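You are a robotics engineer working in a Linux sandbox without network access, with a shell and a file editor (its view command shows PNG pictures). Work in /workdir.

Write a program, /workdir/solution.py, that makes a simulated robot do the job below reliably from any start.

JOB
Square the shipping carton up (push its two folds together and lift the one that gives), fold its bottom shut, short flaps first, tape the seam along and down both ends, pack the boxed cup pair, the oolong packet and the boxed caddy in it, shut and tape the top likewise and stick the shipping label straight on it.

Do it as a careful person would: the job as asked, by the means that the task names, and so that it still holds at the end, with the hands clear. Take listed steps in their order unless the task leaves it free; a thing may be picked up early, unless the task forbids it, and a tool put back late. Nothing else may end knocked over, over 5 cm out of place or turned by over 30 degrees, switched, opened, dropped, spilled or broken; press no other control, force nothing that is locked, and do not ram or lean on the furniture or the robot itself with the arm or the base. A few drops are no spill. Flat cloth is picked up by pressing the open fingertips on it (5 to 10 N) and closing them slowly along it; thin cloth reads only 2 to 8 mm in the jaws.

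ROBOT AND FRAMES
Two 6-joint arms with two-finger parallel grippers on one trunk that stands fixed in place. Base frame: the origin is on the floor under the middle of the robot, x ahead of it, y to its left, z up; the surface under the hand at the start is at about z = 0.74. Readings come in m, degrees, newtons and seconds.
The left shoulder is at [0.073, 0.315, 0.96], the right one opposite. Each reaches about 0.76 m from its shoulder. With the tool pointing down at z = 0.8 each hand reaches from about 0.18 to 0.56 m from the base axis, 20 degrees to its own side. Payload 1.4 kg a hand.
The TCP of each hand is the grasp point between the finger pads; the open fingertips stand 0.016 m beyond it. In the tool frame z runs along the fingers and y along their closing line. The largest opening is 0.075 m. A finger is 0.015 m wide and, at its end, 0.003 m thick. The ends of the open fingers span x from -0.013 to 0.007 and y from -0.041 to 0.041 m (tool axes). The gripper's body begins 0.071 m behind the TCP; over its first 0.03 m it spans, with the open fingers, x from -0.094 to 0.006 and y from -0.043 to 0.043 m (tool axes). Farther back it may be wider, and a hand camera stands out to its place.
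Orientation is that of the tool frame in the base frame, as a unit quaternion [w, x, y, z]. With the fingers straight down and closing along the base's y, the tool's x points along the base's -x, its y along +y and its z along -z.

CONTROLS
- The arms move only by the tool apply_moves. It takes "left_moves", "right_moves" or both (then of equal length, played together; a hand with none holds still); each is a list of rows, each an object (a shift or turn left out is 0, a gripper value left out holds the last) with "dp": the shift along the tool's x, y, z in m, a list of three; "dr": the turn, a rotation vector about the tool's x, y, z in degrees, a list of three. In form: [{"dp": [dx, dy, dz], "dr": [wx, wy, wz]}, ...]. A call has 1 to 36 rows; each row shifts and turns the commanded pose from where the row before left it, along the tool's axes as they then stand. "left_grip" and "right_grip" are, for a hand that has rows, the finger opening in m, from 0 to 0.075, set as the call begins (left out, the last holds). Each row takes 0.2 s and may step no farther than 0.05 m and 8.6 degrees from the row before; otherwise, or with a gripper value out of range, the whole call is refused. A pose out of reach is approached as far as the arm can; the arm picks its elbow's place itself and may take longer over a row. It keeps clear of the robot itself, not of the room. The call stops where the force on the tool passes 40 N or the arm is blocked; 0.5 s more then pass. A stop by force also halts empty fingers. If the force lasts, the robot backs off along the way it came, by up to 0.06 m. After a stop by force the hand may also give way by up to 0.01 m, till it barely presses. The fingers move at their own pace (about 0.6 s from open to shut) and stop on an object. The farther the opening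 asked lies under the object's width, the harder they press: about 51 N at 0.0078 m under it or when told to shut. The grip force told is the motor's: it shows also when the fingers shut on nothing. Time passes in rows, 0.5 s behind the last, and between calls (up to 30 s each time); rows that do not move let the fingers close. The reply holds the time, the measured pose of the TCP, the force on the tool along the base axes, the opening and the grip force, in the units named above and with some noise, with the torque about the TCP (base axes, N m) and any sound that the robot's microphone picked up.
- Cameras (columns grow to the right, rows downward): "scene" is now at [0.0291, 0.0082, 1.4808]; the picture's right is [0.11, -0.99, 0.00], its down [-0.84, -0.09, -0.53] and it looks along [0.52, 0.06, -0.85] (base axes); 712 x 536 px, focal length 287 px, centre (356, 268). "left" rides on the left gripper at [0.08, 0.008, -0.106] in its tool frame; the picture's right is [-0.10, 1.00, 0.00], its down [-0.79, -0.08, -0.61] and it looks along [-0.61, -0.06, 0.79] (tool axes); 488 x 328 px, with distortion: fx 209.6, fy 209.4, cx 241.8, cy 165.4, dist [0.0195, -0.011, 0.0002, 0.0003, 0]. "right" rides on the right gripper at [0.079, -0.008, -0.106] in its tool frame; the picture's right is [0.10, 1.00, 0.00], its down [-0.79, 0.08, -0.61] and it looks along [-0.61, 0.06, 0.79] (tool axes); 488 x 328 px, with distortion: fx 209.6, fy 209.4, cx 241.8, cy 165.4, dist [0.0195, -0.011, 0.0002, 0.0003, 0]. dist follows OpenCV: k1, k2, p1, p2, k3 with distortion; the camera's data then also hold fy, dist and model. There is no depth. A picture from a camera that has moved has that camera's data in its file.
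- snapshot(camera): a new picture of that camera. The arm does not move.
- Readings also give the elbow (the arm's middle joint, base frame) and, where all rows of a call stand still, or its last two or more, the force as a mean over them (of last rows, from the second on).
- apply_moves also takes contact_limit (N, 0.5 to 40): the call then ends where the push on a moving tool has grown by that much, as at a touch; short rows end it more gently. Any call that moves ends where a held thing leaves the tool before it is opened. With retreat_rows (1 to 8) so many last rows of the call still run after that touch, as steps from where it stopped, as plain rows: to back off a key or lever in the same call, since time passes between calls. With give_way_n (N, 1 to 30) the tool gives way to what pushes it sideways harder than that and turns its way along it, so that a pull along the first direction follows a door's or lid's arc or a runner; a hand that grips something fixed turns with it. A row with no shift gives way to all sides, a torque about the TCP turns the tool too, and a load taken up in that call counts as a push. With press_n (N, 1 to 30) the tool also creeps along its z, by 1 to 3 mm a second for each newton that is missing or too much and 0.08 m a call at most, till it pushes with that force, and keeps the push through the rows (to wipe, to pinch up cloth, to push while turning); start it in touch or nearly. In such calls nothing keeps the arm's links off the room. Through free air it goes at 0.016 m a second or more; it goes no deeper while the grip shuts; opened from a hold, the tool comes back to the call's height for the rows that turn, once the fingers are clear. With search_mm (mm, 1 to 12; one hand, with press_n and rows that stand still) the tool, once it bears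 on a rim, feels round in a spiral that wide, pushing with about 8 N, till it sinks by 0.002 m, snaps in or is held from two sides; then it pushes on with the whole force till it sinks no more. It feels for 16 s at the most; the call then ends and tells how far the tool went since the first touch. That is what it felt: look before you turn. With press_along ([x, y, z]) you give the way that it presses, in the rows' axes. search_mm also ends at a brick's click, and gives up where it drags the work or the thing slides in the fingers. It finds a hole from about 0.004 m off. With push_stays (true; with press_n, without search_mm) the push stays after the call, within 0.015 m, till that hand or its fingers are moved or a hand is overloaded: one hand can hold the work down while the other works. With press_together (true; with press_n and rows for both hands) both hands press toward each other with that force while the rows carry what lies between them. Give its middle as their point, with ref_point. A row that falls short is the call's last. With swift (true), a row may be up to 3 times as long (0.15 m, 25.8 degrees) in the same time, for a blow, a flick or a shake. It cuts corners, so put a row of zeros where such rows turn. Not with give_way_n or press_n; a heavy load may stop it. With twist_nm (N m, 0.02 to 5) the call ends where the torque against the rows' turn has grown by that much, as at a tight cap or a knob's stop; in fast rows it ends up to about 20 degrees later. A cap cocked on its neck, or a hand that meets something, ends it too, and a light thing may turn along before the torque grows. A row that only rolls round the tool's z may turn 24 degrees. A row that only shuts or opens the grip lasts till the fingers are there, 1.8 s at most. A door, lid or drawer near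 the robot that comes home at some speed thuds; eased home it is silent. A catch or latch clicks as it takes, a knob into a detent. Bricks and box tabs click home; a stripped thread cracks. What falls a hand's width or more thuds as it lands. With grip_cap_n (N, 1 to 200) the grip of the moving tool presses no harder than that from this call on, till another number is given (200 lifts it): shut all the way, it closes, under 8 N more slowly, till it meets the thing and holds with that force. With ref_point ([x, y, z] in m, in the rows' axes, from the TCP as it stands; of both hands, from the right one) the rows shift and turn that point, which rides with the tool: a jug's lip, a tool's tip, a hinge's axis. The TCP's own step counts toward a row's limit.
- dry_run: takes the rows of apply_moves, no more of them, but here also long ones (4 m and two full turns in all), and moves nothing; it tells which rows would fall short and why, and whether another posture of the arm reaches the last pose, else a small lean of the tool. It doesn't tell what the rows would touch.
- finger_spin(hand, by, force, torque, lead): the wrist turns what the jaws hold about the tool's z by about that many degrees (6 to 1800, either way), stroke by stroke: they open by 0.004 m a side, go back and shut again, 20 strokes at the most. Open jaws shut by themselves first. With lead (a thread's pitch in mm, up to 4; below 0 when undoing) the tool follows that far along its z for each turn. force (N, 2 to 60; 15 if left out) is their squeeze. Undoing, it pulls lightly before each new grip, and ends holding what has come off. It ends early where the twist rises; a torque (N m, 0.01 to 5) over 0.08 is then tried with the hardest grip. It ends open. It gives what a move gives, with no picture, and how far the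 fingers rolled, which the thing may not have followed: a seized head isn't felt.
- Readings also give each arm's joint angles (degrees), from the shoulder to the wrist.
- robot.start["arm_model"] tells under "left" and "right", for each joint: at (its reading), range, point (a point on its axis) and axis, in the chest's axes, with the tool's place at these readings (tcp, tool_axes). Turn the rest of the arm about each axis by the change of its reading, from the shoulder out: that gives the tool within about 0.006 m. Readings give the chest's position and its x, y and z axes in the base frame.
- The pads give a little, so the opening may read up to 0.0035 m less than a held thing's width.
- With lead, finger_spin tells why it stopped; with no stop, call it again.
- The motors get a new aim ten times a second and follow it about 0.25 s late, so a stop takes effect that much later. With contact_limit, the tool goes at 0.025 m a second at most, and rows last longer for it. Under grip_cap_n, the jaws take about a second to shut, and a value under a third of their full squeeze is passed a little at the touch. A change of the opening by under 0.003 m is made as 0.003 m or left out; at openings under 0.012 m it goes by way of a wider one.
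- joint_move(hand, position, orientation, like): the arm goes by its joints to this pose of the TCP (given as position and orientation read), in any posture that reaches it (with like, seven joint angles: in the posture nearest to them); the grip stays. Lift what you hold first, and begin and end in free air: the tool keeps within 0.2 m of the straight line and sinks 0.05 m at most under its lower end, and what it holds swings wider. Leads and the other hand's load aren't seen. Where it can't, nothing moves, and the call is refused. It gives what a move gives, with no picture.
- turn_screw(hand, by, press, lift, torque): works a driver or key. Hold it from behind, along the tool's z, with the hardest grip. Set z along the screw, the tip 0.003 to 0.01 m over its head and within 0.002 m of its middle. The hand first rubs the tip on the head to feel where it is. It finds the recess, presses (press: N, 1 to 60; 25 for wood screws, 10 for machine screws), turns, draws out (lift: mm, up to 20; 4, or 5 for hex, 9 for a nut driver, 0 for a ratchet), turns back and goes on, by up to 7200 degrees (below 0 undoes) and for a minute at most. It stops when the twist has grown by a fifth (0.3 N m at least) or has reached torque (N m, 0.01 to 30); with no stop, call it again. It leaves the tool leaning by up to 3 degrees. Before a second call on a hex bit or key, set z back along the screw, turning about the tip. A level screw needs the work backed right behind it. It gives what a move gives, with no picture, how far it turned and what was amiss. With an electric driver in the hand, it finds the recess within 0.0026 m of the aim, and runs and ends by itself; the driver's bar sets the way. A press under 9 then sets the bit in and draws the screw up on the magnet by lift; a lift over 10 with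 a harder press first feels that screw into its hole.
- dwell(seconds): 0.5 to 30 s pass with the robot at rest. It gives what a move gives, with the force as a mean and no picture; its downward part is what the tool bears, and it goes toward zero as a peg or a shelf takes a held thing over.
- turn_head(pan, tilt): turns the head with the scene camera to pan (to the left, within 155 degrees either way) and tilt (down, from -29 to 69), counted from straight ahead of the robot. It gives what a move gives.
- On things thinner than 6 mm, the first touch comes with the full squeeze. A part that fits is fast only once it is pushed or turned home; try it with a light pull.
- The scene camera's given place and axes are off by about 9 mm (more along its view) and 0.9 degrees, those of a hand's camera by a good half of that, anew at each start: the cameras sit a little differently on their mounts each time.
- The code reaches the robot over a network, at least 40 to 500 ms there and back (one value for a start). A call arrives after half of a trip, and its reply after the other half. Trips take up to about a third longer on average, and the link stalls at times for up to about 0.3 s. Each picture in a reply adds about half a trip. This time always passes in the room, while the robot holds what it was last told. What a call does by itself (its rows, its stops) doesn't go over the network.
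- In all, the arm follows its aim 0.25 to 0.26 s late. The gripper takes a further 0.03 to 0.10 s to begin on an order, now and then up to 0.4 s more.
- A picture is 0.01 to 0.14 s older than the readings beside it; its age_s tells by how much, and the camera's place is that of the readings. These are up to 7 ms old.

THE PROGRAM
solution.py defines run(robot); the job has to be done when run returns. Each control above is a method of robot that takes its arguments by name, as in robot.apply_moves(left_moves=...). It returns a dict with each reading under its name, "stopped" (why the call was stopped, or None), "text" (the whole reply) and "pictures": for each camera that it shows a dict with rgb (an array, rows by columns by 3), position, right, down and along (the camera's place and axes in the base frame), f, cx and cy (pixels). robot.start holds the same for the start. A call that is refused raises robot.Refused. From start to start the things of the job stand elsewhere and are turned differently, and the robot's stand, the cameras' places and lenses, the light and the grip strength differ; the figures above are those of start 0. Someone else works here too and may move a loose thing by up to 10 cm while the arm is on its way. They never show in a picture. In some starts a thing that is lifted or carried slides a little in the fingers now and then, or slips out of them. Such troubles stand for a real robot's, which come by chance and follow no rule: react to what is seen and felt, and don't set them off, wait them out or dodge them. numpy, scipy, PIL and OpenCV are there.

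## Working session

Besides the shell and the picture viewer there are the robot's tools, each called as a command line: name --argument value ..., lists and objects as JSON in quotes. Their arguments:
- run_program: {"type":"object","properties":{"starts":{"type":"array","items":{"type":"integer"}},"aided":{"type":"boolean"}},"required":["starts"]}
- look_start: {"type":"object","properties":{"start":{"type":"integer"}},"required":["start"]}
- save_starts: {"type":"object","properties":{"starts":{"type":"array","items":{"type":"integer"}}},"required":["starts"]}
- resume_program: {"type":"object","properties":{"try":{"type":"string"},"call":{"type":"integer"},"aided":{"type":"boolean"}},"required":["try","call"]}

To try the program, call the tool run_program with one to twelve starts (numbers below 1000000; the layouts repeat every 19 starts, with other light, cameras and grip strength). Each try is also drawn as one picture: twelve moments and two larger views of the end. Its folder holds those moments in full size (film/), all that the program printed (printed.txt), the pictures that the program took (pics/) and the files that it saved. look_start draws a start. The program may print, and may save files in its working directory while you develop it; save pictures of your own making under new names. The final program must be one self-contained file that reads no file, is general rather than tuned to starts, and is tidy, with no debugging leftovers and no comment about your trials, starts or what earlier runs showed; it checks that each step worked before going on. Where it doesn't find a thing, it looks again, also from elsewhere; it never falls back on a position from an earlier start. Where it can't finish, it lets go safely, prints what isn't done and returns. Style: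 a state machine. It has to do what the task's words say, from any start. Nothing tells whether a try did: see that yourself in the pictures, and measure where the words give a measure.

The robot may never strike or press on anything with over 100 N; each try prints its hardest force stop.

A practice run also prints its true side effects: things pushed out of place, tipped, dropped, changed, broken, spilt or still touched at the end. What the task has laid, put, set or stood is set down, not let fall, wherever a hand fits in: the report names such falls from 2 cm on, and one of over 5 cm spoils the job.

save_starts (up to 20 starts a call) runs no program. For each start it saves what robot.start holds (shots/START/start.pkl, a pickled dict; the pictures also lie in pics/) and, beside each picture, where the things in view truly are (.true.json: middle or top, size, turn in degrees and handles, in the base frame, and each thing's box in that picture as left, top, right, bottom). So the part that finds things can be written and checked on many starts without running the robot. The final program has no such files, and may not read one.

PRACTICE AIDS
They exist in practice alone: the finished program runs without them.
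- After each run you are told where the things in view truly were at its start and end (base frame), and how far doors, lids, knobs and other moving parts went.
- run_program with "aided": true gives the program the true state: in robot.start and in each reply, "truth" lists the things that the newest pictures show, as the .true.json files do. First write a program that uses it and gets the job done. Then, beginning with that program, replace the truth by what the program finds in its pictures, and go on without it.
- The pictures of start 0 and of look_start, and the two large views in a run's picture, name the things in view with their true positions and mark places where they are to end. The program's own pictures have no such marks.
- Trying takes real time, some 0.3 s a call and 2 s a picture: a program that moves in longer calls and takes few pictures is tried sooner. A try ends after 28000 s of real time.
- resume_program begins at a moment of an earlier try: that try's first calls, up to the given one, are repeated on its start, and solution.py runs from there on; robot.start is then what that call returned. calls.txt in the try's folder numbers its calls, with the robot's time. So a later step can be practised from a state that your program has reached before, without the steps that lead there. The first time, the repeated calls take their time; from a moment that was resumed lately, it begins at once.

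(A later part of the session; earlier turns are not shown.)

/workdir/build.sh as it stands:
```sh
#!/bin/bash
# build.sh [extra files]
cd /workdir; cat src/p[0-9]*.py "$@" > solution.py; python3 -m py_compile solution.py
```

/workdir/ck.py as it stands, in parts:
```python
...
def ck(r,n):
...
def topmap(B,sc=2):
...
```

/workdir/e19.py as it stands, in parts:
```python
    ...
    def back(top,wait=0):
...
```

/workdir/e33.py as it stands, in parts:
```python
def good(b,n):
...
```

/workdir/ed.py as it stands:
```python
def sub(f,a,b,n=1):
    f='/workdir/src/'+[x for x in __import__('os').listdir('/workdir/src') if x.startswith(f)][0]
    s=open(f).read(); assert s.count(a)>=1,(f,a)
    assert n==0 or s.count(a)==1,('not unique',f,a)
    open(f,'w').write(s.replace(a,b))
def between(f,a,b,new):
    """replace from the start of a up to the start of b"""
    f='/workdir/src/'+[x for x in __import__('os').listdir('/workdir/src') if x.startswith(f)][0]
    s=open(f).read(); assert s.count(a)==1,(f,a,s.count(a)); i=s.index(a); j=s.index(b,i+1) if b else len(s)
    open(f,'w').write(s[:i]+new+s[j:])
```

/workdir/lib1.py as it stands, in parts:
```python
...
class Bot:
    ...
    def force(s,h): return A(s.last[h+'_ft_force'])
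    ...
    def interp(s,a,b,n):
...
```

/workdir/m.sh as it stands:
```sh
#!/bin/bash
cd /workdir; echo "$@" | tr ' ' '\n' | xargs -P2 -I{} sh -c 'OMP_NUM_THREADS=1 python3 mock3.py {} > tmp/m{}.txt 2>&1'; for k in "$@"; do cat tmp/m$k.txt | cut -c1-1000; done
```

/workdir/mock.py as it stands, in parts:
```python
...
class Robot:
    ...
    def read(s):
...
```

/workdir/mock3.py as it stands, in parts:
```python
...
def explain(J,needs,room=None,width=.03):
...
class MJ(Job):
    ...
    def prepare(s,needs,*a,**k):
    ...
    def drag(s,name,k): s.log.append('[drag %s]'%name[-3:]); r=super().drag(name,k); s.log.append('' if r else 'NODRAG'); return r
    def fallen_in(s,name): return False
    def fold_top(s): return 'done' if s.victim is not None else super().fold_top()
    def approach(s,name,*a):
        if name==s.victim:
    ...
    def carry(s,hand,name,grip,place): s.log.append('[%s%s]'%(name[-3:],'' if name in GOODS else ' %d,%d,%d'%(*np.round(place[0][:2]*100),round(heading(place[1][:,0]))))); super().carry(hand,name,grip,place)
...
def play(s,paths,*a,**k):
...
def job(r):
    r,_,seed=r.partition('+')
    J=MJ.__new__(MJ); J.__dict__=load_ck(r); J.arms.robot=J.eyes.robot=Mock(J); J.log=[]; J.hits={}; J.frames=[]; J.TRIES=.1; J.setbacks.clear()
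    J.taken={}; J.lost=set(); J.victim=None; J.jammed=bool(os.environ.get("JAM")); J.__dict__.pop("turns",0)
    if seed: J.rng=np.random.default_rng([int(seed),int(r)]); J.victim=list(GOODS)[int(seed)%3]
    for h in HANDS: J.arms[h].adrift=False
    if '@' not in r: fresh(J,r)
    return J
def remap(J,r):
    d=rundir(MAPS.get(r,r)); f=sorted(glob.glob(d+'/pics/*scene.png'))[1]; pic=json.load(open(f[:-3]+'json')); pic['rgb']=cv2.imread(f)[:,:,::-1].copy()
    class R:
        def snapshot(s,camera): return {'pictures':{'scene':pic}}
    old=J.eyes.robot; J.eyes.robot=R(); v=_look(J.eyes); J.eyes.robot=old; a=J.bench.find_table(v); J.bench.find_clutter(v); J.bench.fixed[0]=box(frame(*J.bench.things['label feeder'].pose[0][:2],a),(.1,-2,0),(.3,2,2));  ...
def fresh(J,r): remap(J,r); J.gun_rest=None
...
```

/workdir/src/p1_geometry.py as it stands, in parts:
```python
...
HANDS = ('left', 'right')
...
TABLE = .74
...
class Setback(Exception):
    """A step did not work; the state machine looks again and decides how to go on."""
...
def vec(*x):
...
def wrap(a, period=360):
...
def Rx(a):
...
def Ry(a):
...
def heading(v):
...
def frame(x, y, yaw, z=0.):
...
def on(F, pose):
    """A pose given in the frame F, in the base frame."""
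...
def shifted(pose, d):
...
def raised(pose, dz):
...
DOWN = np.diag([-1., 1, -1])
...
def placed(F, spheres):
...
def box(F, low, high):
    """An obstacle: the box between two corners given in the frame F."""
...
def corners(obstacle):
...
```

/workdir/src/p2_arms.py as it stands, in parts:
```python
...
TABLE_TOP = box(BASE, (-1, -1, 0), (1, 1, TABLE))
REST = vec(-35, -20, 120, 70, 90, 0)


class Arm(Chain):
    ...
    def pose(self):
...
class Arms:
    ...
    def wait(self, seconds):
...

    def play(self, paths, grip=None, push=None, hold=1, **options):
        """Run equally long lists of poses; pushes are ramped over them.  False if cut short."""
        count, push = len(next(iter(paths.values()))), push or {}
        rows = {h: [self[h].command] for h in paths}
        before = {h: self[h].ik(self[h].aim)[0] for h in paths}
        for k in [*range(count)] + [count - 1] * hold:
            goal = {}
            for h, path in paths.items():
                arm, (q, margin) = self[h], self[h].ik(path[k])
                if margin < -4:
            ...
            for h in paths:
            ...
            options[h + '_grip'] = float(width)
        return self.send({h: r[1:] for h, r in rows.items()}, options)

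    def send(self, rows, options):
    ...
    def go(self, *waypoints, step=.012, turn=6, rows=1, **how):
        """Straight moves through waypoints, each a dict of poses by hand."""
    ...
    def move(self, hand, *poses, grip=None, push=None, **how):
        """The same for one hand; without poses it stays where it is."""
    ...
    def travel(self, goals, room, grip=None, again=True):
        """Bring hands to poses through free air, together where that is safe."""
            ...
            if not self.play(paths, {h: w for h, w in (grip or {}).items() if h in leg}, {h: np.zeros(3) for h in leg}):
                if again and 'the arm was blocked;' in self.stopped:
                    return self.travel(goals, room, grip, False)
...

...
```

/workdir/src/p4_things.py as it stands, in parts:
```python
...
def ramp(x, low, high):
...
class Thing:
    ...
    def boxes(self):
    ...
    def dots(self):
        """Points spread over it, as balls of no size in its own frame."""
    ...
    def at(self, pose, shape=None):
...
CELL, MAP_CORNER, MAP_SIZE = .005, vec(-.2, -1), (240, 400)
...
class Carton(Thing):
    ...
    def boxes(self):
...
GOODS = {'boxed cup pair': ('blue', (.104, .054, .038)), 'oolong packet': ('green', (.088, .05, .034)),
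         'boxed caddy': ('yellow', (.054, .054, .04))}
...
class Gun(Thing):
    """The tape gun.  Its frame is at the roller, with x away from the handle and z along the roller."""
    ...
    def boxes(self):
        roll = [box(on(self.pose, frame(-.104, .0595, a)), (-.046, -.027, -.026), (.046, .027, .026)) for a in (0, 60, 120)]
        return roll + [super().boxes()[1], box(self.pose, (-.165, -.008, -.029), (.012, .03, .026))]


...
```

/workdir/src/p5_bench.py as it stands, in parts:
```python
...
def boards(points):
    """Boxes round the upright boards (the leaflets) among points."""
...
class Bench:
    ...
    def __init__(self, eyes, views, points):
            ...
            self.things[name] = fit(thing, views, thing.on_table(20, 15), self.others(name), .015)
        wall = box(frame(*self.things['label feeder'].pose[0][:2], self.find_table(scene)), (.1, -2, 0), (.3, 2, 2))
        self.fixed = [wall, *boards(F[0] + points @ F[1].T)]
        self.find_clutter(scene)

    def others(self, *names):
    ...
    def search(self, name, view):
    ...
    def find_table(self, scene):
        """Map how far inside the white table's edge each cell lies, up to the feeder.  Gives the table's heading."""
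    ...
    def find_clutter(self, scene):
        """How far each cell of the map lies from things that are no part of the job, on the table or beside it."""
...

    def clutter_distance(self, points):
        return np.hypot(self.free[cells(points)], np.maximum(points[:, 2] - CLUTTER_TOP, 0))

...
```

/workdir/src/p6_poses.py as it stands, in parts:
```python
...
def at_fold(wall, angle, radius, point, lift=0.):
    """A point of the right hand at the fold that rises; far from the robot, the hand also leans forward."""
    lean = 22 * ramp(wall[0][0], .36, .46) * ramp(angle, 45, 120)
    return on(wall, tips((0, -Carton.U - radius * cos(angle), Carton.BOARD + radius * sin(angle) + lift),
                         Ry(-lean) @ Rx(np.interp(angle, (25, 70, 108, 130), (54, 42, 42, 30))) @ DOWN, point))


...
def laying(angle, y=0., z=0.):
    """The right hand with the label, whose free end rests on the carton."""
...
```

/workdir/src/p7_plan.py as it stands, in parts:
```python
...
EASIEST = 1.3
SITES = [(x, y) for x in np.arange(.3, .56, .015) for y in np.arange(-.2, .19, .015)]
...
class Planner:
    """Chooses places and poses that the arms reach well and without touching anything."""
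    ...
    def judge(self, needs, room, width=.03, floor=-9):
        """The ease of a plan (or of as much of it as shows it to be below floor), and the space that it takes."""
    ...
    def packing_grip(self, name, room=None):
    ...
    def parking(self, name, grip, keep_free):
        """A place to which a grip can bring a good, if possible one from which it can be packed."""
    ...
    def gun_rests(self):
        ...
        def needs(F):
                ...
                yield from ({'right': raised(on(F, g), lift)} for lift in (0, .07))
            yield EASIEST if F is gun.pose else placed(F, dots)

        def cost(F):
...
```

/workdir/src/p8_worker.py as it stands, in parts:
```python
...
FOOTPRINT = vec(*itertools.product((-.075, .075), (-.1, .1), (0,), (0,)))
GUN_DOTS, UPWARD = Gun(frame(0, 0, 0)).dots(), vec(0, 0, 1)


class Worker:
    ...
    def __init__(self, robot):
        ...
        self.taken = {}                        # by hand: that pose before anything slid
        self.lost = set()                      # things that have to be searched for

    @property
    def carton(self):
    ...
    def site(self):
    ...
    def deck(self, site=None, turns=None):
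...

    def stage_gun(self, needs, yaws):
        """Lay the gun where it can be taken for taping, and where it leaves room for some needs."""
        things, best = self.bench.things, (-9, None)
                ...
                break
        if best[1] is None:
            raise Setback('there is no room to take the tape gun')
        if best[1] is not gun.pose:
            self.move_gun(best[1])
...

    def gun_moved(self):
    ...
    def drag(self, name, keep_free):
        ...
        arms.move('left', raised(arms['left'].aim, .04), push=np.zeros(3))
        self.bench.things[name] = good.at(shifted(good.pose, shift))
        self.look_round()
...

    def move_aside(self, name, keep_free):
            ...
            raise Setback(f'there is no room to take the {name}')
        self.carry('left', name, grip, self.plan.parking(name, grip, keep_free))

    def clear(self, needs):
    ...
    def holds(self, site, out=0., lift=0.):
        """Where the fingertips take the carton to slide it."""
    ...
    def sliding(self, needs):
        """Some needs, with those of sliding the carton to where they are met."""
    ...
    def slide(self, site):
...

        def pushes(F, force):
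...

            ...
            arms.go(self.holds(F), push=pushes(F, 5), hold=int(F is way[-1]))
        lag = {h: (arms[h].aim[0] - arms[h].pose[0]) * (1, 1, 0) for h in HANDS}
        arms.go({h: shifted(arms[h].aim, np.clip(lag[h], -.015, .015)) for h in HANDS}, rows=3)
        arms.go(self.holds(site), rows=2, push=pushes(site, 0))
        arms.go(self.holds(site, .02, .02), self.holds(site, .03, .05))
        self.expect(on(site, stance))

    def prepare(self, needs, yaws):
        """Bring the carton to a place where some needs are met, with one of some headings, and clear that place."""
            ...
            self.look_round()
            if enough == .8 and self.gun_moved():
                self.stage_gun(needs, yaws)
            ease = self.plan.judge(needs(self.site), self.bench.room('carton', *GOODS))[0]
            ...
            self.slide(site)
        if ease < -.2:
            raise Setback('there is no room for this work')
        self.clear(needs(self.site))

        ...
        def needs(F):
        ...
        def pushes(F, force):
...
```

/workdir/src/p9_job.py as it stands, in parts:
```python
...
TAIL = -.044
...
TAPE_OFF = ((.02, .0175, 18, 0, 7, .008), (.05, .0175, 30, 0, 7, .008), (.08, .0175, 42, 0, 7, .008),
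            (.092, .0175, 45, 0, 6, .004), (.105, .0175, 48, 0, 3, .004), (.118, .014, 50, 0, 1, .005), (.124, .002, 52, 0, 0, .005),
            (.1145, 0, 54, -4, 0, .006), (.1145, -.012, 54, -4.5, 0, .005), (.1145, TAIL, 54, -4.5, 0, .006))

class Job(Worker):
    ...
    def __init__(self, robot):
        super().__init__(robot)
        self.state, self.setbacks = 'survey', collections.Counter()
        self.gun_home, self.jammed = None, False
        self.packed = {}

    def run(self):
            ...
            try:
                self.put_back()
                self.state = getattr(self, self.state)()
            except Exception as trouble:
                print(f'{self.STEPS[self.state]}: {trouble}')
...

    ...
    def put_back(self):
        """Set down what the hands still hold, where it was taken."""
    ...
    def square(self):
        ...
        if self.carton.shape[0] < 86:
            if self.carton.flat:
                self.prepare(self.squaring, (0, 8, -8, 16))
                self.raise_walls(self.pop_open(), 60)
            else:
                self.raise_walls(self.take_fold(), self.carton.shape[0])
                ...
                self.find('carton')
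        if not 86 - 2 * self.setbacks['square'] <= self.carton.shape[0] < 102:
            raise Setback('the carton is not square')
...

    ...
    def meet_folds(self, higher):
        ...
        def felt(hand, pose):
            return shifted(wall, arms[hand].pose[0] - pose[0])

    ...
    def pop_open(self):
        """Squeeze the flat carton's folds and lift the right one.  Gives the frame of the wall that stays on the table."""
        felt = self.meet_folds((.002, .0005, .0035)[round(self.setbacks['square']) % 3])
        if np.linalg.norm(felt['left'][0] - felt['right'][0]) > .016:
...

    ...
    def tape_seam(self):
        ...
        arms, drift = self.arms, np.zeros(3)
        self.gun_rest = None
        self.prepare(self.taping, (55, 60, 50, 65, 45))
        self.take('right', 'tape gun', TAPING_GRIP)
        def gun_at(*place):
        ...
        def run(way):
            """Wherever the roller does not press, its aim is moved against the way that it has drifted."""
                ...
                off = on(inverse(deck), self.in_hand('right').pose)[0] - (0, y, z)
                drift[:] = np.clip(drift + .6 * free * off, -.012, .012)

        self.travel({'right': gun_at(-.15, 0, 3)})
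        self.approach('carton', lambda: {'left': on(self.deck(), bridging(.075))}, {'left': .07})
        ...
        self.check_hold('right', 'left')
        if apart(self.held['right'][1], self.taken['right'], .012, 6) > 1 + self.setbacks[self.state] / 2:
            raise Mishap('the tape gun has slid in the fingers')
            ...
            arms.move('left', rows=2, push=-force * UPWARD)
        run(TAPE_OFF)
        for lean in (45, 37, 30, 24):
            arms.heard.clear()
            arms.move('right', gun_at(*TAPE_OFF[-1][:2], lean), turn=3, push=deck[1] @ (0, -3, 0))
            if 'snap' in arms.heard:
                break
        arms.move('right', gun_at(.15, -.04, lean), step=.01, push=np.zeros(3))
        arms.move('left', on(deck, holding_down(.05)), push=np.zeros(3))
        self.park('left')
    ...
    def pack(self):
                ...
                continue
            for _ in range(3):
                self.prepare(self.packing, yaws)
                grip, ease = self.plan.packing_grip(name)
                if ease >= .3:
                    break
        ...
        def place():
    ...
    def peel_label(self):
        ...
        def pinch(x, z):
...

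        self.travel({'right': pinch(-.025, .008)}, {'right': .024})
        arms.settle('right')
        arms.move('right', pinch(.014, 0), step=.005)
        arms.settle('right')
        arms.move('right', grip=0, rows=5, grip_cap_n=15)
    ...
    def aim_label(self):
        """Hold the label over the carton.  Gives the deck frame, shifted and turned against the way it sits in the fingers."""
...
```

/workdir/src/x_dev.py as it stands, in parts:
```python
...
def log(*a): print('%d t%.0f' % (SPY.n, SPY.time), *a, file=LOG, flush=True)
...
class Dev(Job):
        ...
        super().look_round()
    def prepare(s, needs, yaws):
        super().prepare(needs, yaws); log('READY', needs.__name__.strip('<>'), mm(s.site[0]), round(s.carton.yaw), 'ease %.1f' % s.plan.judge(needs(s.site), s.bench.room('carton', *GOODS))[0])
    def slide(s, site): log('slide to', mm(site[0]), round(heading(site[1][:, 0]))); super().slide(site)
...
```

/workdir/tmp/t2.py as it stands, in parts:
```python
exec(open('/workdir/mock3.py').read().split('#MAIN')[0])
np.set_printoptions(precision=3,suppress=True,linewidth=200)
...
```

```bash
cd /workdir && cat > tmp/t.py <<'E'
exec(open('/workdir/ck.py').read())
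import glob,collections
R=collections.defaultdict(list)
for d in sorted(glob.glob('/workdir/runs/0[78]*')):
    f=sorted(glob.glob(d+'/ck_*'))
    if not f or int(f[0][-6:-2])>70: continue
    n=int(re.search(r'start(\d+)',d)[1])
    try: J=ck(os.path.basename(d),int(f[0][-6:-2]))
    except Exception as e: continue
    o=[]
    for c,A,h in J.bench.fixed[1:]:
        foot=c-A[:,0]*h[0]-A[:,2]*h[2]; a,b=foot-A[:,1]*h[1],foot+A[:,1]*h[1]
        o.append('(%d,%d)-(%d,%d) l%d'%(*a[:2]*100,*b[:2]*100,-np.degrees(A[2,0])))
    R[n%19].append('%d: wall %d '%(n,J.bench.fixed[0][0][0]*100-10)+' '.join(sorted(o)))
for k in sorted(R):
    print(k); [print('   ',x) for x in sorted(set(R[k]))[-3:]]
E
python3 tmp/t.py; cat mont.py; ls shots
```

```text
0
    0: wall 73 (60,-13)-(58,29) l16 (61,47)-(61,93) l16
    19: wall 73 (60,-16)-(58,30) l16 (60,47)-(60,85) l16
1
    20: wall 77 (58,-85)-(57,-61) l27 (61,-22)-(61,22) l16
2
    40: wall 72 (60,-17)-(55,28) l16 (60,47)-(59,74) l16
3
    22: wall 68 (55,-7)-(54,38) l17 (55,58)-(54,98) l17
    3: wall 68 (54,-7)-(53,38) l16 (54,57)-(54,100) l16
    41: wall 67 (54,-7)-(54,38) l17 (55,58)-(55,91) l17
4
    23: wall 83 (65,-13)-(69,30) l16 (69,48)-(69,96) l16
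5
    24: wall 78 (65,-12)-(65,33) l16 (65,53)-(65,96) l16
    5: wall 78 (65,-13)-(65,32) l16 (66,52)-(66,79) l16
6
    44: wall 66 (49,-25)-(51,19) l16
    6: wall 67 (49,-26)-(51,20) l16
8
    46: wall 67 (53,-3)-(50,41) l16
9
    28: wall 71 (56,-28)-(59,18) l16 (59,37)-(59,81) l16
    9: wall 72 (56,-27)-(59,17) l16 (58,37)-(58,81) l17
10
    10: wall 77 (65,-18)-(65,27) l16 (65,46)-(66,90) l16
    29: wall 77 (65,-18)-(65,27) l16 (66,45)-(66,91) l17
11
    11: wall 67 (54,-18)-(54,28) l16
    30: wall 66 (53,-18)-(53,28) l16
    49: wall 66 (54,-17)-(54,27) l16 (55,46)-(54,58) l14
12
    12: wall 62 (49,-27)-(49,18) l16 (49,38)-(49,75) l17
    31: wall 62 (49,-27)-(49,18) l16
    50: wall 62 (50,-26)-(49,18) l16
13
    13: wall 64 (50,-10)-(48,31) l16
    32: wall 64 (50,-11)-(48,31) l16
    51: wall 64 (50,-11)-(48,31) l16
14
    14: wall 67 (54,-8)-(51,36) l16 (54,59)-(53,103) l16
    33: wall 66 (53,58)-(53,104) l16 (54,-7)-(50,36) l16
    52: wall 66 (53,58)-(53,103) l16 (54,-9)-(51,36) l16
15
    15: wall 72 (58,-9)-(56,37) l16 (59,58)-(59,102) l16
    34: wall 72 (58,-9)-(56,36) l16 (59,58)-(60,101) l16
    53: wall 72 (59,-6)-(57,36) l16 (60,58)-(60,102) l16
16
    16: wall 63 (49,-9)-(46,34) l16
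    54: wall 62 (48,-10)-(45,35) l16 (48,48)-(49,69) l17
17
    55: wall 66 (54,-17)-(54,28) l16 (54,48)-(54,91) l17
18
    18: wall 67 (53,-14)-(54,30) l16
    56: wall 67 (53,-12)-(54,30) l16
import sys,cv2,numpy as np
# mont.py dir cols name[:x0,y0,x1,y1][@scale] ...
d=sys.argv[1]; cols=int(sys.argv[2]); ims=[]
import glob
d=sorted(glob.glob('/workdir/runs/'+d+'*'))[0]
for a in sys.argv[3:]:
    sc=1
    if '@' in a: a,sc=a.split('@'); sc=float(sc)
    n,*c=a.split(':'); f=(glob.glob(d+'/pics/'+n+'*.png') or glob.glob(d+'/film/'+n+'*.png') or glob.glob(d+'/'+n+'*.png'))[0]; im=cv2.imread(f)
    if c: x0,y0,x1,y1=map(int,c[0].split(',')); im=im[y0:y1,x0:x1]
    ims.append(cv2.resize(im,None,fx=sc,fy=sc,interpolation=cv2.INTER_CUBIC))
H=max(i.shape[0] for i in ims);W=max(i.shape[1] for i in ims)
ims=[cv2.copyMakeBorder(i,0,H-i.shape[0],0,W-i.shape[1],0) for i in ims]
while len(ims)%cols: ims.append(ims[0]*0)
cv2.imwrite('/workdir/tmp/a.png',np.vstack([np.hstack(ims[i:i+cols]) for i in range(0,len(ims),cols)]))
0
1
10
11
12
13
14
15
16
17
18
2
3
4
5
6
7
8
9
```

```bash
cd /workdir && cat > tmp/e.py <<'E'
from ed import *
# leaflet
sub('p5',"""        wall = box(frame(*self.things['label feeder'].pose[0][:2], self.find_table(scene)), (.1, -2, 0), (.3, 2, 2))
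        self.fixed = [wall, *boards(F[0] + points @ F[1].T)]
        self.find_clutter(scene)
""","""        back = frame(*self.things['label feeder'].pose[0][:2], self.find_table(scene), TABLE)
        self.fixed = [box(back, (.1, -2, -1), (.3, 2, 1)), *boards(F[0] + points @ F[1].T)]
        self.find_clutter(scene)
        self.fixed.append(self.further_leaflet(back))
""")
sub('p5',"""    def clutter_distance(self""","""    def further_leaflet(self, back):
        \"\"\"The cameras see little of the wall to the left of the carton's own leaflet, so another is assumed to lean there.\"\"\"
        ends = [((corners(board) - back[0]) @ back[1][:, 1]).max() for board in self.fixed[1:]
                if np.linalg.norm(board[0] - self.things['carton'].pose[0]) < .45]
        return box(on(back, (vec(-.03, 0, 0), Ry(16))), (0, min(ends, default=-.07) + .15, 0), (.05, 2, .31))

    def clutter_distance(self""")
# gun plate
sub('p4',"""        return roll + [super().boxes()[1], box(self.pose, (-.165, -.008, -.029), (.012, .03, .026))]""",
"""        return roll + [super().boxes()[1], box(self.pose, (-.165, -.008, -.029), (.012, .03, .026)),
                       box(self.pose, (-.21, 0, -.029), (-.1, .08, -.024))]""")
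sub('p7',"""            yield EASIEST if F is gun.pose else placed(F, dots)
""","""            if F is not gun.pose:
                yield placed(F, dots)
                yield (self.bench.clutter_distance(placed(F, dots)).min() - .015) / .015
""")
sub('p8',"""    def stage_gun(self, needs, yaws):
        \"\"\"Lay the gun where it can be taken for taping, and where it leaves room for some needs.\"\"\"""",
"""    def stage_gun(self, needs, yaws, urgent):
        \"\"\"Lay the gun where it can be taken for taping and leaves room for some needs, unless that had better wait.\"\"\"""")
sub('p8',"""        if best[1] is None:
            raise Setback('there is no room to take the tape gun')
        if best[1] is not gun.pose:""","""        if not urgent and best[0] < .6 and self.plan.site(self.sliding(needs), self.site, yaws)[1] > best[0] + .2:
            return
        if best[1] is None:
            raise Setback('there is no room to take the tape gun')
        if best[1] is not gun.pose:""")
sub('p8',"def prepare(self, needs, yaws):","def prepare(self, needs, yaws, with_gun=False):")
sub('p8',"""            if enough == .8 and self.gun_moved():
                self.stage_gun(needs, yaws)""","""            if enough == .8 and (with_gun or self.gun_moved()):
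                self.stage_gun(needs, yaws, with_gun)""")
sub('p9',"""        self.gun_rest = None
        self.prepare(self.taping, (55, 60, 50, 65, 45))""","""        self.prepare(self.taping, (55, 60, 50, 65, 45), with_gun=True)""")
sub('x_dev',"""    def prepare(s, needs, yaws):
        super().prepare(needs, yaws);""","""    def prepare(s, needs, yaws, **k):
        super().prepare(needs, yaws, **k);""")
# no room
sub('p8',"""        if ease < -.2:
            raise Setback('there is no room for this work')""","""        if ease < -.2 * (1 + self.troubles):
            raise Setback('there is no room for this work')""")
sub('p8',"""        self.lost = set()                      # things that have to be searched for
""","""        self.lost = set()                      # things that have to be searched for
        self.troubles = 0                      # the setbacks of the present step, which make it less choosy
""")
sub('p9',"""        self.state, self.setbacks = 'survey', collections.Counter()
        self.gun_home, self.jammed = None, False""","""        self.state, self.setbacks = 'survey', collections.Counter()
        self.gun_home, self.jammed = None, False""")
sub('p9',"""            try:
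                self.put_back()
""","""            self.troubles = self.setbacks[self.state]
            try:
                self.put_back()
""")
sub('p9',"86 - 2 * self.setbacks['square']","86 - 2 * self.troubles")
sub('p9',"round(self.setbacks['square'])","round(self.troubles)")
sub('p9',"1 + self.setbacks[self.state] / 2","1 + self.troubles / 2")
sub('p8',"""        self.carry('left', name, grip, self.plan.parking(name, grip, keep_free))
""","""        place, now = self.plan.parking(name, grip, keep_free), self.bench.things[name].pose
        if np.linalg.norm(place[0] - now[0]) > .012 or abs(wrap(heading((now[1].T @ place[1])[:, 0]), 180)) > 15:
            self.carry('left', name, grip, place)
""")
sub('p9',"""            for _ in range(3):
                self.prepare(self.packing, yaws)
                grip, ease = self.plan.packing_grip(name)
                if ease >= .3:""","""            for enough in (.3, .2, 0):
                self.prepare(self.packing, yaws)
                grip, ease = self.plan.packing_grip(name)
                if ease >= enough:""")
sub('p8',"self.bench.things[name] = good.at(shifted(good.pose, shift))","self.bench.things[name] = good.at(shifted(good.pose, shift))")
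# slide
sub('p8',"""        lag = {h: (arms[h].aim[0] - arms[h].pose[0]) * (1, 1, 0) for h in HANDS}
        arms.go({h: shifted(arms[h].aim, np.clip(lag[h], -.015, .015)) for h in HANDS}, rows=3)
        arms.go(self.holds(site), rows=2, push=pushes(site, 0))
        arms.go(self.holds(site, .02, .02), self.holds(site, .03, .05))
""","""        ends, lag = self.holds(site), {}
        for h, start in self.holds(here).items():
            lag[h], moved = np.clip((ends[h][0] - arms[h].pose[0]) * (1, 1, 0), -.015, .015), ends[h][0] - start[0]
            ends[h] = shifted(ends[h], flat * CREEP * moved / max(np.linalg.norm(moved), .02))
        arms.go({h: shifted(ends[h], lag[h]) for h in HANDS}, rows=3)
        arms.go(ends, rows=2, push=pushes(site, 0))
        arms.go({h: raised(ends[h], .02) for h in HANDS} if flat else self.holds(site, .02, .02), self.holds(site, .03, .05))
""")
sub('p8',"""GUN_DOTS, UPWARD = Gun(frame(0, 0, 0)).dots(), vec(0, 0, 1)
""","""GUN_DOTS, UPWARD = Gun(frame(0, 0, 0)).dots(), vec(0, 0, 1)
CREEP = .008                                   # fingertips go so far before flat card follows them
""")
# squaring
sub('p9',"return shifted(wall, arms[hand].pose[0] - pose[0])","return shifted(wall, wall[1] @ ((arms[hand].pose[0] - pose[0]) @ wall[1] * (0, 1, 1)))")
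sub('p6',"""    lean = 22 * ramp(wall[0][0], .36, .46) * ramp(angle, 45, 120)
""","""    lean = 22 * ramp(wall[0][0], .36, .46) * ramp(angle, 45, 120)
    tilt = np.interp(angle, (25, 70, 108, 130), (54, 42, 42, 30 + 8 * ramp(wall[0][1], .08, .13)))
""")
sub('p6',"Ry(-lean) @ Rx(np.interp(angle, (25, 70, 108, 130), (54, 42, 42, 30))) @ DOWN, point))","Ry(-lean) @ Rx(tilt) @ DOWN, point))")
sub('p9',"""            if self.carton.flat:
                self.prepare(self.squaring, (0, 8, -8, 16))
""","""            self.prepare(self.squaring, (0, 8, -8, 16))
            if self.carton.flat:
""")
# taping
sub('p9',"""(.118, .014, 50, 0, 1, .005), (.124, .002, 52, 0, 0, .005),
            (.1145, 0, 54, -4, 0, .006), (.1145, -.012, 54, -4.5, 0, .005), (.1145, TAIL, 54, -4.5, 0, .006))""",
"""(.118, .014, 50, 0, 1, .005))
TAPE_ROUND = ((.124, -.002, 52, 0, 0, .005), (.1145, -.006, 54, -4, 0, .006), (.1145, -.018, 54, -4.5, 0, .005))
TAPE_DOWN = ((.1145, TAIL, 54, -4.5, 0, .006),)""")
sub('p9',"""            \"\"\"Wherever the roller does not press, its aim is moved against the way that it has drifted.\"\"\"""",
"""            \"\"\"Wherever the roller does not press, its aim is moved against its drift.  Gives how much too high it ends.\"\"\"""")
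sub('p9',"""                drift[:] = np.clip(drift + .6 * free * off, -.012, .012)
""","""                drift[:] = np.clip(drift + .6 * free * off, -.012, .012)
            return off[2]
""")
sub('p9',"""        run(TAPE_OFF)
""","""        run(TAPE_OFF)
        for _ in range(3):
            if run(TAPE_ROUND) < .012:
                break
        for _ in range(3):
            if run(TAPE_DOWN) < .007:
                break
""")
sub('p9',"gun_at(*TAPE_OFF[-1][:2], lean)","gun_at(*TAPE_DOWN[0][:2], lean)")
# blocked
sub('p2',"def play(self, paths, grip=None, push=None, hold=1, **options):","def play(self, paths, grip=None, push=None, hold=1, again=True, **options):")
sub('p2',"""        return self.send({h: r[1:] for h, r in rows.items()}, options)
""","""        aims, eased = {h: self[h].aim for h in HANDS}, {h: .85 * self[h].push for h in HANDS}
        if self.send({h: r[1:] for h, r in rows.items()}, options):
            return True
        pushing = any(force.any() for force in eased.values())
        return again and pushing and BLOCKED in self.stopped and self.go(aims, rows=3, push=eased, again=False)
""")
sub('p2',"if again and 'the arm was blocked;' in self.stopped:","if again and BLOCKED in self.stopped:")
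sub('p2',"""REST = vec(-35, -20, 120, 70, 90, 0)
""","""REST = vec(-35, -20, 120, 70, 90, 0)
BLOCKED = 'the arm was blocked;'
""")
# label
sub('p9',"self.travel({'right': pinch(-.025, .008)}, {'right': .024})","self.travel({'right': pinch(-.025, 0)}, {'right': .03})")
sub('p9',"""        arms.move('right', pinch(.014, 0), step=.005)
""","""        arms.move('right', pinch(.014, -.001), step=.005)
""")
E
PYTHONPATH=. python3 tmp/e.py; python3 - <<'E'
s=open('/workdir/mock3.py').read()
s=s.replace("    def fallen_in(s,name): return False\n","    def fallen_in(s,name): return False\n    def aim_label(s): s.travel({'right': on(s.deck(), laying(35, z=.03))}); return s.deck()\n")
s=s.replace("J.bench.fixed[0]=box(frame(*J.bench.things['label feeder'].pose[0][:2],a),(.1,-2,0),(.3,2,2)); J.log.append('wall %.1f'%a)","bk=frame(*J.bench.things['label feeder'].pose[0][:2],a,TABLE); J.bench.fixed[0]=box(bk,(.1,-2,-1),(.3,2,1)); J.bench.fixed.append(J.bench.further_leaflet(bk))")
s=s.replace("J.taken={};","J.taken={}; J.troubles=0;")
open('/workdir/mock3.py','w').write(s)
E
grep -h "blocked" runs/08*/log.txt | sed 's/.*>>//' | cut -c1-200 | head -8; cat maps.txt | tr '\n' ';'; ./build.sh && time ./m.sh 0 1 2 3 4 5 6 8 9 10 11 12 13 14 15 16 17 18
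```

```text
 push_flap:2322/fold_flaps stopped in row 4 (right hand): the arm was blocked (hand on something outside); the commanded pose is now the measured one
 fold_flaps:2289/fold_top stopped in row 3 (right hand): the arm was blocked (hand on something outside); the commanded pose is now the measured one
 push_flap:2331/fold_flaps stopped in row 4 (right hand): the arm was blocked (hand on something outside); the commanded pose is now the measured one
 push_flap:2331/fold_flaps stopped in row 6 (right hand): the arm was blocked (hand on something outside); the commanded pose is now the measured one
 push_flap:2331/fold_flaps stopped in row 5 (right hand): the arm was blocked (hand on something outside); the commanded pose is now the measured one
 tape_seam:2391/tape_top stopped in row 3 (left hand): the arm was blocked (hand on something outside); the commanded pose is now the measured one
 tape_seam:2388/tape_top stopped in row 20 (right hand): the arm was blocked; the commanded pose is now the measured one
0 071_start0;1 067_start1;2 063_start2;3 071_start3;4 067_start4;5 071_start5;6 071_start6;8 067_start8;9 071_start9;12 071_start12;13 071_start13;17 067_start17;10 076_start10;11 076_start11;14 076_start14;15 076_start15;16 076_start16;18 076_start18;0 [gun 42,-43,-50] [ket] [air] > [air] sq(42,9,16)1.0 <l(40,16,16)1.3 fo(41,6,0)1.3 > ta(42,-8,55)1.1 > <l(48,-2,10)1.3 <l(48,3,10)1.3 > pa(41,10,-10)0.4 > pa(36,15,-10)1.0 pa(36,15,-10)0.3 [ddy] pa(36,15,-10)1.0 > fo(42,12,8)1.3 > ta(44,-8,55)1.1 > la(44,-6,5)1.3 [gun 57,-32,4] | 526 calls 33s 
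1 [gun 38,-48,-57] [air] [ket] > sq(41,4,8)1.1 <l(39,11,8)1.3 fo(41,6,0)1.3 > ta(44,-14,55)1.1 > <l(50,-17,0)1.3 <l(51,-17,0)1.3 > pa(39,7,-10)0.3 [air] > pa(39,15,-10)1.0 pa(39,15,-10)0.4 pa(39,15,-10)0.3 [ddy] pa(39,15,-10)1.0 > fo(42,12,8)1.3 > ta(44,-14,50)1.1 > la(41,-11,5)1.3 [gun 61,-38,0] | 532 calls 39s 
2 [gun 38,-43,-57] [air] [ket] > [ket] [drag air]  [air] sq(42,9,8)1.0 > <l(39,12,0)1.3 fo(39,10,8)1.3 > ta(42,-6,55)1.1 > <l(47,-6,10)1.3 <l(47,0,10)1.3 > pa(42,7,-10)0.3 [air] > pa(39,12,-10)1.0 pa(39,12,-10)1.0 pa(39,12,-10)0.3 [ddy] pa(39,12,-10)1.0 > fo(42,12,8)1.3 > ta(42,-9,55)1.1 > la(42,-8,5)1.3 [gun 55,-35,-1] | 571 calls 38s 
3 [gun 43,-36,-43] [air] [ket] > [ket] sq(38,12,8)0.6 <l(36,19,8)1.3 fo(39,10,8)1.2 > ta(41,-3,60)1.0 > <l(36,12,0)1.3 <l(38,16,0)1.3 pa(38,16,0)0.3 [air] > pa(38,16,-10)1.0 pa(38,16,-10)0.7 pa(38,16,-10)0.3 [ddy] pa(38,16,-10)1.0 > fo(41,13,8)1.2 > ta(41,-3,55)0.9 > la(39,4,5)1.3 [gun 51,-21,-2] | 530 calls 48s 
4 [gun 44,-41,-50] [ket] FAIL there is no room to set the boxed cup pair down square/prepare/prepare/clear/move_aside/parking | 28 calls 3s 
5 [gun 42,-40,-50] [air] [ket] > sq(42,13,8)1.3 <l(41,20,8)1.3 fo(42,10,8)1.3 > ta(45,-5,60)1.1 > <l(48,-6,10)1.3 <l(50,-6,10)1.3 [air] pa(41,16,-10)0.9 pa(41,16,-10)0.6 pa(41,16,-10)0.3 [drag ddy]  [ddy] pa(41,16,-10)0.9 > fo(44,12,8)1.3 > ta(45,-5,55)1.1 > la(45,-2,5)1.3 [gun 62,-29,-1] | 513 calls 32s 
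6 [ddy] [air] [ket] > [ket] sq(36,0,0)0.9 [gun 34,-53,-71] <l(36,7,0)1.2 fo(36,6,0)1.3 [gun 24,-52,-85] > ta(38,-14,45)0.4 > <l(36,-3,0)1.3 <l(38,-2,0)1.3 [ket] > pa(38,10,-10)1.0 pa(38,10,-10)1.0 pa(38,10,-10)1.0 > fo(41,13,8)1.1 > ta(38,-18,45)0.3 > la(34,-8,5)1.3 [gun 51,-45,3] | 540 calls 111s 
8 [gun 41,-42,-50] [air] [ket] [ddy] > [ddy] sq(38,12,8)1.2 <l(36,19,8)1.1 fo(38,6,0)1.3 > ta(41,-6,55)1.1 > <l(38,7,0)1.3 <l(39,10,0)1.3 pa(38,12,-10)0.8 pa(38,12,-10)0.3 [drag ket]  [ket] > pa(39,15,-10)1.0 pa(39,15,-10)1.0 > fo(39,15,8)1.0 > ta(41,-6,55)1.0 > la(41,-3,5)1.3 [gun 52,-29,0] | 536 calls 29s 
9 [gun 35,-54,-64] [ddy] [ket] [air] > [air] sq(39,0,8)1.3 <l(38,7,8)1.3 fo(36,6,0)1.3 > ta(39,-14,55)1.1 > <l(45,-6,0)1.3 <l(44,-6,10)1.3 > pa(36,10,-10)0.6 > pa(34,13,-10)0.9 pa(34,13,-10)1.0 > fo(42,9,8)1.3 > ta(39,-9,45)1.1 > la(39,-9,5)1.3 [gun 56,-41,3] | 525 calls 34s 
10 [gun 42,-45,-50] [ket] [air] > [air] sq(47,7,0)1.2 [air] <l(47,14,0)1.2 fo(47,6,0)1.3 > ta(45,-9,55)1.1 > <l(53,-12,0)1.3 <l(54,-12,0)1.3 pa(39,13,0)0.8 pa(39,13,0)0.8 pa(39,13,0)0.3 [ddy] pa(39,13,0)0.8 > fo(42,12,8)1.3 > ta(45,-5,55)1.1 > la(45,-5,5)1.3 [gun 62,-35,-1] | 516 calls 30s 
11 [gun 41,-44,-50] [ddy] [air] > [air] sq(38,9,8)1.0 > <l(39,9,0)1.3 fo(39,7,0)1.3 > ta(41,-9,50)1.1 > <l(41,6,0)1.3 <l(41,9,0)1.3 > pa(42,10,-10)0.3 [air] pa(42,10,-10)0.9 pa(42,10,-10)0.3 [drag ket]  [ket] pa(42,10,-10)0.9 pa(42,10,-10)0.9 > fo(42,10,8)1.3 > ta(41,-12,45)1.1 > la(41,-2,5)1.3 [gun 51,-28,1] | 547 calls 28s 
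12 [gun 33,-55,-64] [ddy] [ket] [drag air]  [air] > [air] [drag ket]  [ket] sq(34,-5,0)0.6 [air] [drag ket]  [ket] <l(34,2,0)1.3 fo(34,3,0)1.3 > ta(36,-18,50)0.9 > <l(34,-5,0)1.3 [air] [air] <l(38,-2,0)1.3 [air] > pa(38,10,-10)0.9 > pa(38,9,-20)1.0 pa(38,9,-20)1.0 > fo(39,10,8)1.0 > ta(38,-20,45)1.0 > la(34,-14,5)1.3 [gun 46,-44,0] | 632 calls 92s square/take/r/body:-11 square/put/r/body:-10 tidy/put/r/body:-11
13 [gun 39,-48,-50] [air] [ddy] [drag ket]  [ket] > [ket] [drag ddy]  [ddy] sq(33,3,0)0.6 [ddy] <l(33,10,0)1.3 fo(34,6,0)1.3 > ta(39,-12,55)1.1 > <l(33,3,0)1.3 [ddy] <l(38,4,0)1.3 pa(36,9,-10)1.0 pa(36,9,-10)1.0 pa(36,9,-10)1.0 > fo(39,13,8)1.0 > ta(38,-18,45)0.6 > la(36,-6,5)1.3 [gun 47,-32,2] | 560 calls 44s square/take/r/body:-2 tidy/put/r/body:-2
14 [gun 43,-35,-43] [air] [ket] > sq(38,13,8)0.7 <l(36,20,8)0.9 fo(39,12,8)1.2 > ta(41,-3,55)0.8 > <l(36,13,0)1.3 <l(39,16,10)1.3 pa(39,16,0)0.4 pa(39,16,0)1.0 pa(39,16,0)0.3 [ddy] pa(39,16,0)1.0 > fo(41,7,8)1.1 > ta(41,-3,50)1.1 > la(41,3,5)1.3 [gun 51,-23,1] | 489 calls 37s 
15 [gun 46,-35,-43] [air] [ket] > [ket] sq(41,13,8)0.7 [ket] <l(39,20,8)1.2 fo(36,10,8)1.2 > ta(41,0,60)1.0 > <l(39,13,0)1.3 <l(47,16,0)1.3 pa(45,15,-10)0.7 > pa(44,16,-10)1.0 pa(44,16,-10)0.7 > fo(42,13,8)1.3 > ta(42,-3,55)1.1 > la(42,3,5)1.3 [gun 56,-23,2] | 515 calls 42s 
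16 [gun 39,-47,-50] [ddy] [ket] [air] > [air] sq(33,3,0)0.6 [ket] <l(33,10,0)1.3 fo(34,0,0)1.3 > ta(39,-12,50)1.0 > <l(34,1,0)1.3 <l(36,10,0)1.3 [ket] > pa(38,9,-10)0.3 [drag air]  [air] pa(38,9,-10)1.0 pa(38,9,-10)1.0 pa(38,9,-10)0.8 > fo(33,-8,0)0.1 [gun 44,-50,-57] > ta(39,-11,50)0.8 > la(36,-8,5)1.3 [gun 47,-35,-1] | 578 calls 43s square/take/r/body:-2 square/put/r/body:-2 tidy/put/r/body:-2
17 [gun 41,-46,-57] [ddy] [air] [ket] > [air] [ket] sq(39,9,8)1.0 [ket] <l(38,16,8)1.0 fo(41,7,0)1.3 > ta(41,-8,55)1.1 > <l(41,4,0)1.3 <l(38,7,10)1.3 [ket] pa(36,10,-10)1.0 pa(36,10,-10)1.0 pa(36,10,-10)1.0 > fo(42,10,8)1.3 > ta(41,-11,55)1.0 > la(41,-8,5)1.3 [gun 51,-34,0] | 546 calls 29s 
18 [gun 39,-44,-50] [air] [ddy] > [drag air]  [air] sq(38,9,8)1.1 <l(36,16,8)1.0 fo(38,10,8)1.3 > ta(39,-11,50)1.0 > <l(39,6,0)1.3 <l(39,9,0)1.3 > pa(39,9,-10)0.3 [air] pa(39,9,-10)0.9 pa(39,9,-10)0.3 [ket] pa(39,9,-10)0.9 pa(39,9,-10)0.5 > fo(42,12,8)1.3 > ta(39,-12,50)1.0 > la(39,-5,5)1.3 [gun 52,-30,2] | 538 calls 37s 
real	6m34.513s
user	12m33.696s
sys	0m1.294s
```

```bash
cd /workdir && cat > tmp/t.py <<'E'
src=open('/workdir/mock3.py').read().split('#MAIN')[0]; exec(src)
exec(open('/workdir/ck.py').read().split('def topmap')[1].join(['def topmap','']))
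J=job('4')
_p=Planner.parking
def parking(s,name,grip,keep):
    try: return _p(s,name,grip,keep)
    except Setback:
        g=s.bench.things[name]; print(name,g.pose[0],g.yaw,'grip',grip[0],grip[1][:,2]); 
        im=topmap(s.bench,3)
        big=np.zeros((MAP_SIZE[0]*3,MAP_SIZE[1]*3),np.uint8)
        for b in keep:
            if b[2]-b[3]<.8: cv2.circle(big,tuple((((b[:2]-MAP_CORNER)/CELL+.5)[::-1]*3).astype(int)),int(b[3]/CELL*3),1,-1)
        m=big[::-1,::-1][90:-150,150:-180]>0; im[m]=im[m]//2+np.array((127,0,0),np.uint8); cv2.imwrite('/workdir/tmp/a.png',im)
        raise
Planner.parking=parking
J.run(); print(J.log)
E
python3 tmp/t.py; V=5 python3 mock3.py 16 | cut -c1-1500
```

```text
boxed cup pair [0.448 0.4   0.759] 27.51302589022697 grip [-0.    -0.     0.021] [ 0.156  0.    -0.988]
squaring the carton: there is no room to set the boxed cup pair down
['[gun 44,-41,-50]', '[ket]', 'FAIL there is no room to set the boxed cup pair down square/prepare/prepare/clear/move_aside/parking/parking']
16 [gun 39,-47,-50] [ddy] [ket] [air] > [air] sq(33,3,0)0.6 [ket] <l(33,10,0)1.3 fo(34,0,0)1.3 > ta(39,-12,50)1.0 > <l(34,1,0)1.3 <l(36,10,0)1.3 [ket] > pa(38,9,-10)0.3 {12 num 0.3, 8l joint6 1.0, 2l joint6 1.0} [drag air]  [air] pa(38,9,-10)1.0 pa(38,9,-10)1.0 pa(38,9,-10)0.8 > fo(33,-8,0)0.1 {4r body42 0.1, 7 num 0.1, 1r ball42@[ 24 -29  80] 0.3} [gun 44,-50,-57] > ta(39,-11,50)0.8 > la(36,-8,5)1.3 [gun 47,-35,-1] | 578 calls 41s square/take/r/body:-2 square/put/r/body:-2 tidy/put/r/body:-2
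```

View /workdir/tmp/a.png

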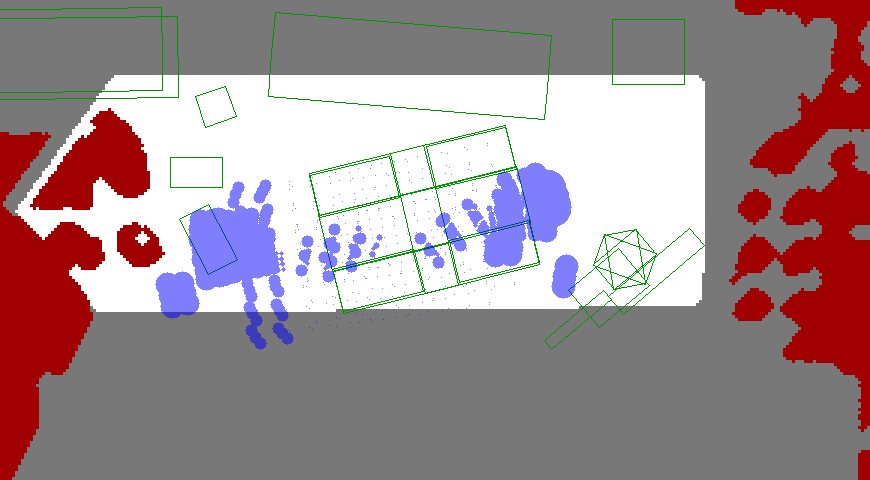

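```bash
cd /workdir && grep -h READY runs/0[78]*start16/log.txt runs/0[78]*start54/log.txt | cut -c1-80 | tail -22; cat > tmp/t.py <<'E'
src=open('/workdir/mock3.py').read().split('#MAIN')[0]; exec(src)
J=job('16')
def ft(s):
    room=s.bench.room('carton',*GOODS); R=[]
    for yaw in (0,8,-8,16,-16,24):
        R=sorted([(round(s.plan.judge(s.sliding(s.folding)(frame(x,y,yaw)),room)[0],2),round(x,3),round(y,3)) for x,y in SITES if x<.42])[::-1]
        for e,x,y in R[:2]: print(yaw,e,x,y,explain(s,s.sliding(s.folding)(frame(x,y,yaw))))
    return 'done'
MJ.fold_top=ft
J.run()
E
python3 tmp/t.py
```

```text
0 0.05 0.33 -0.08 21 num 0.1, 18r body42 0.1, 26r body42 0.1
0 -0.07 0.345 -0.095 22r joint6 -0.1, 23r ball42@[ 27 -31  80] 0.1, 21 num 0.1
8 -0.02 0.375 -0.065 21 num -0.0, 8 num 0.1, 22r joint6 0.1
8 -0.04 0.36 -0.05 21 num -0.0, 8 num -0.0, 29 num 0.0
-8 -0.43 0.345 -0.125 18l ball10@[ 54  12 104] -0.4, 22r joint6 -0.1, 5l ball12@[53  6 97] 0.0
-8 -0.61 0.345 -0.11 18l ball10@[ 54  13 104] -0.6, 5l ball12@[53  8 97] -0.0, 21 num 0.0
16 0.72 0.375 0.145 21 num 0.7, 9 balls 0.8, 8 num 1.0
16 0.68 0.375 0.16 9 balls 0.7, 21 num 0.8, 8 num 1.0
-16 -1.69 0.345 -0.185 18l ball10@[ 58   3 104] -1.7, 22r joint6 -1.7, 16r body42 -1.5
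-16 -1.75 0.345 -0.17 18l ball10@[ 58   4 104] -1.7, 16r body42 -1.5, 14r body42 -1.2
24 -0.25 0.375 0.16 24r ball10@[52 -1 95] -0.2, 9 balls 0.0, 22l body42 0.4
24 -0.33 0.375 0.145 24r ball10@[52 -3 95] -0.3, 9 balls 0.1, 22l body42 0.4
the carton is packed, taped and labelled
```

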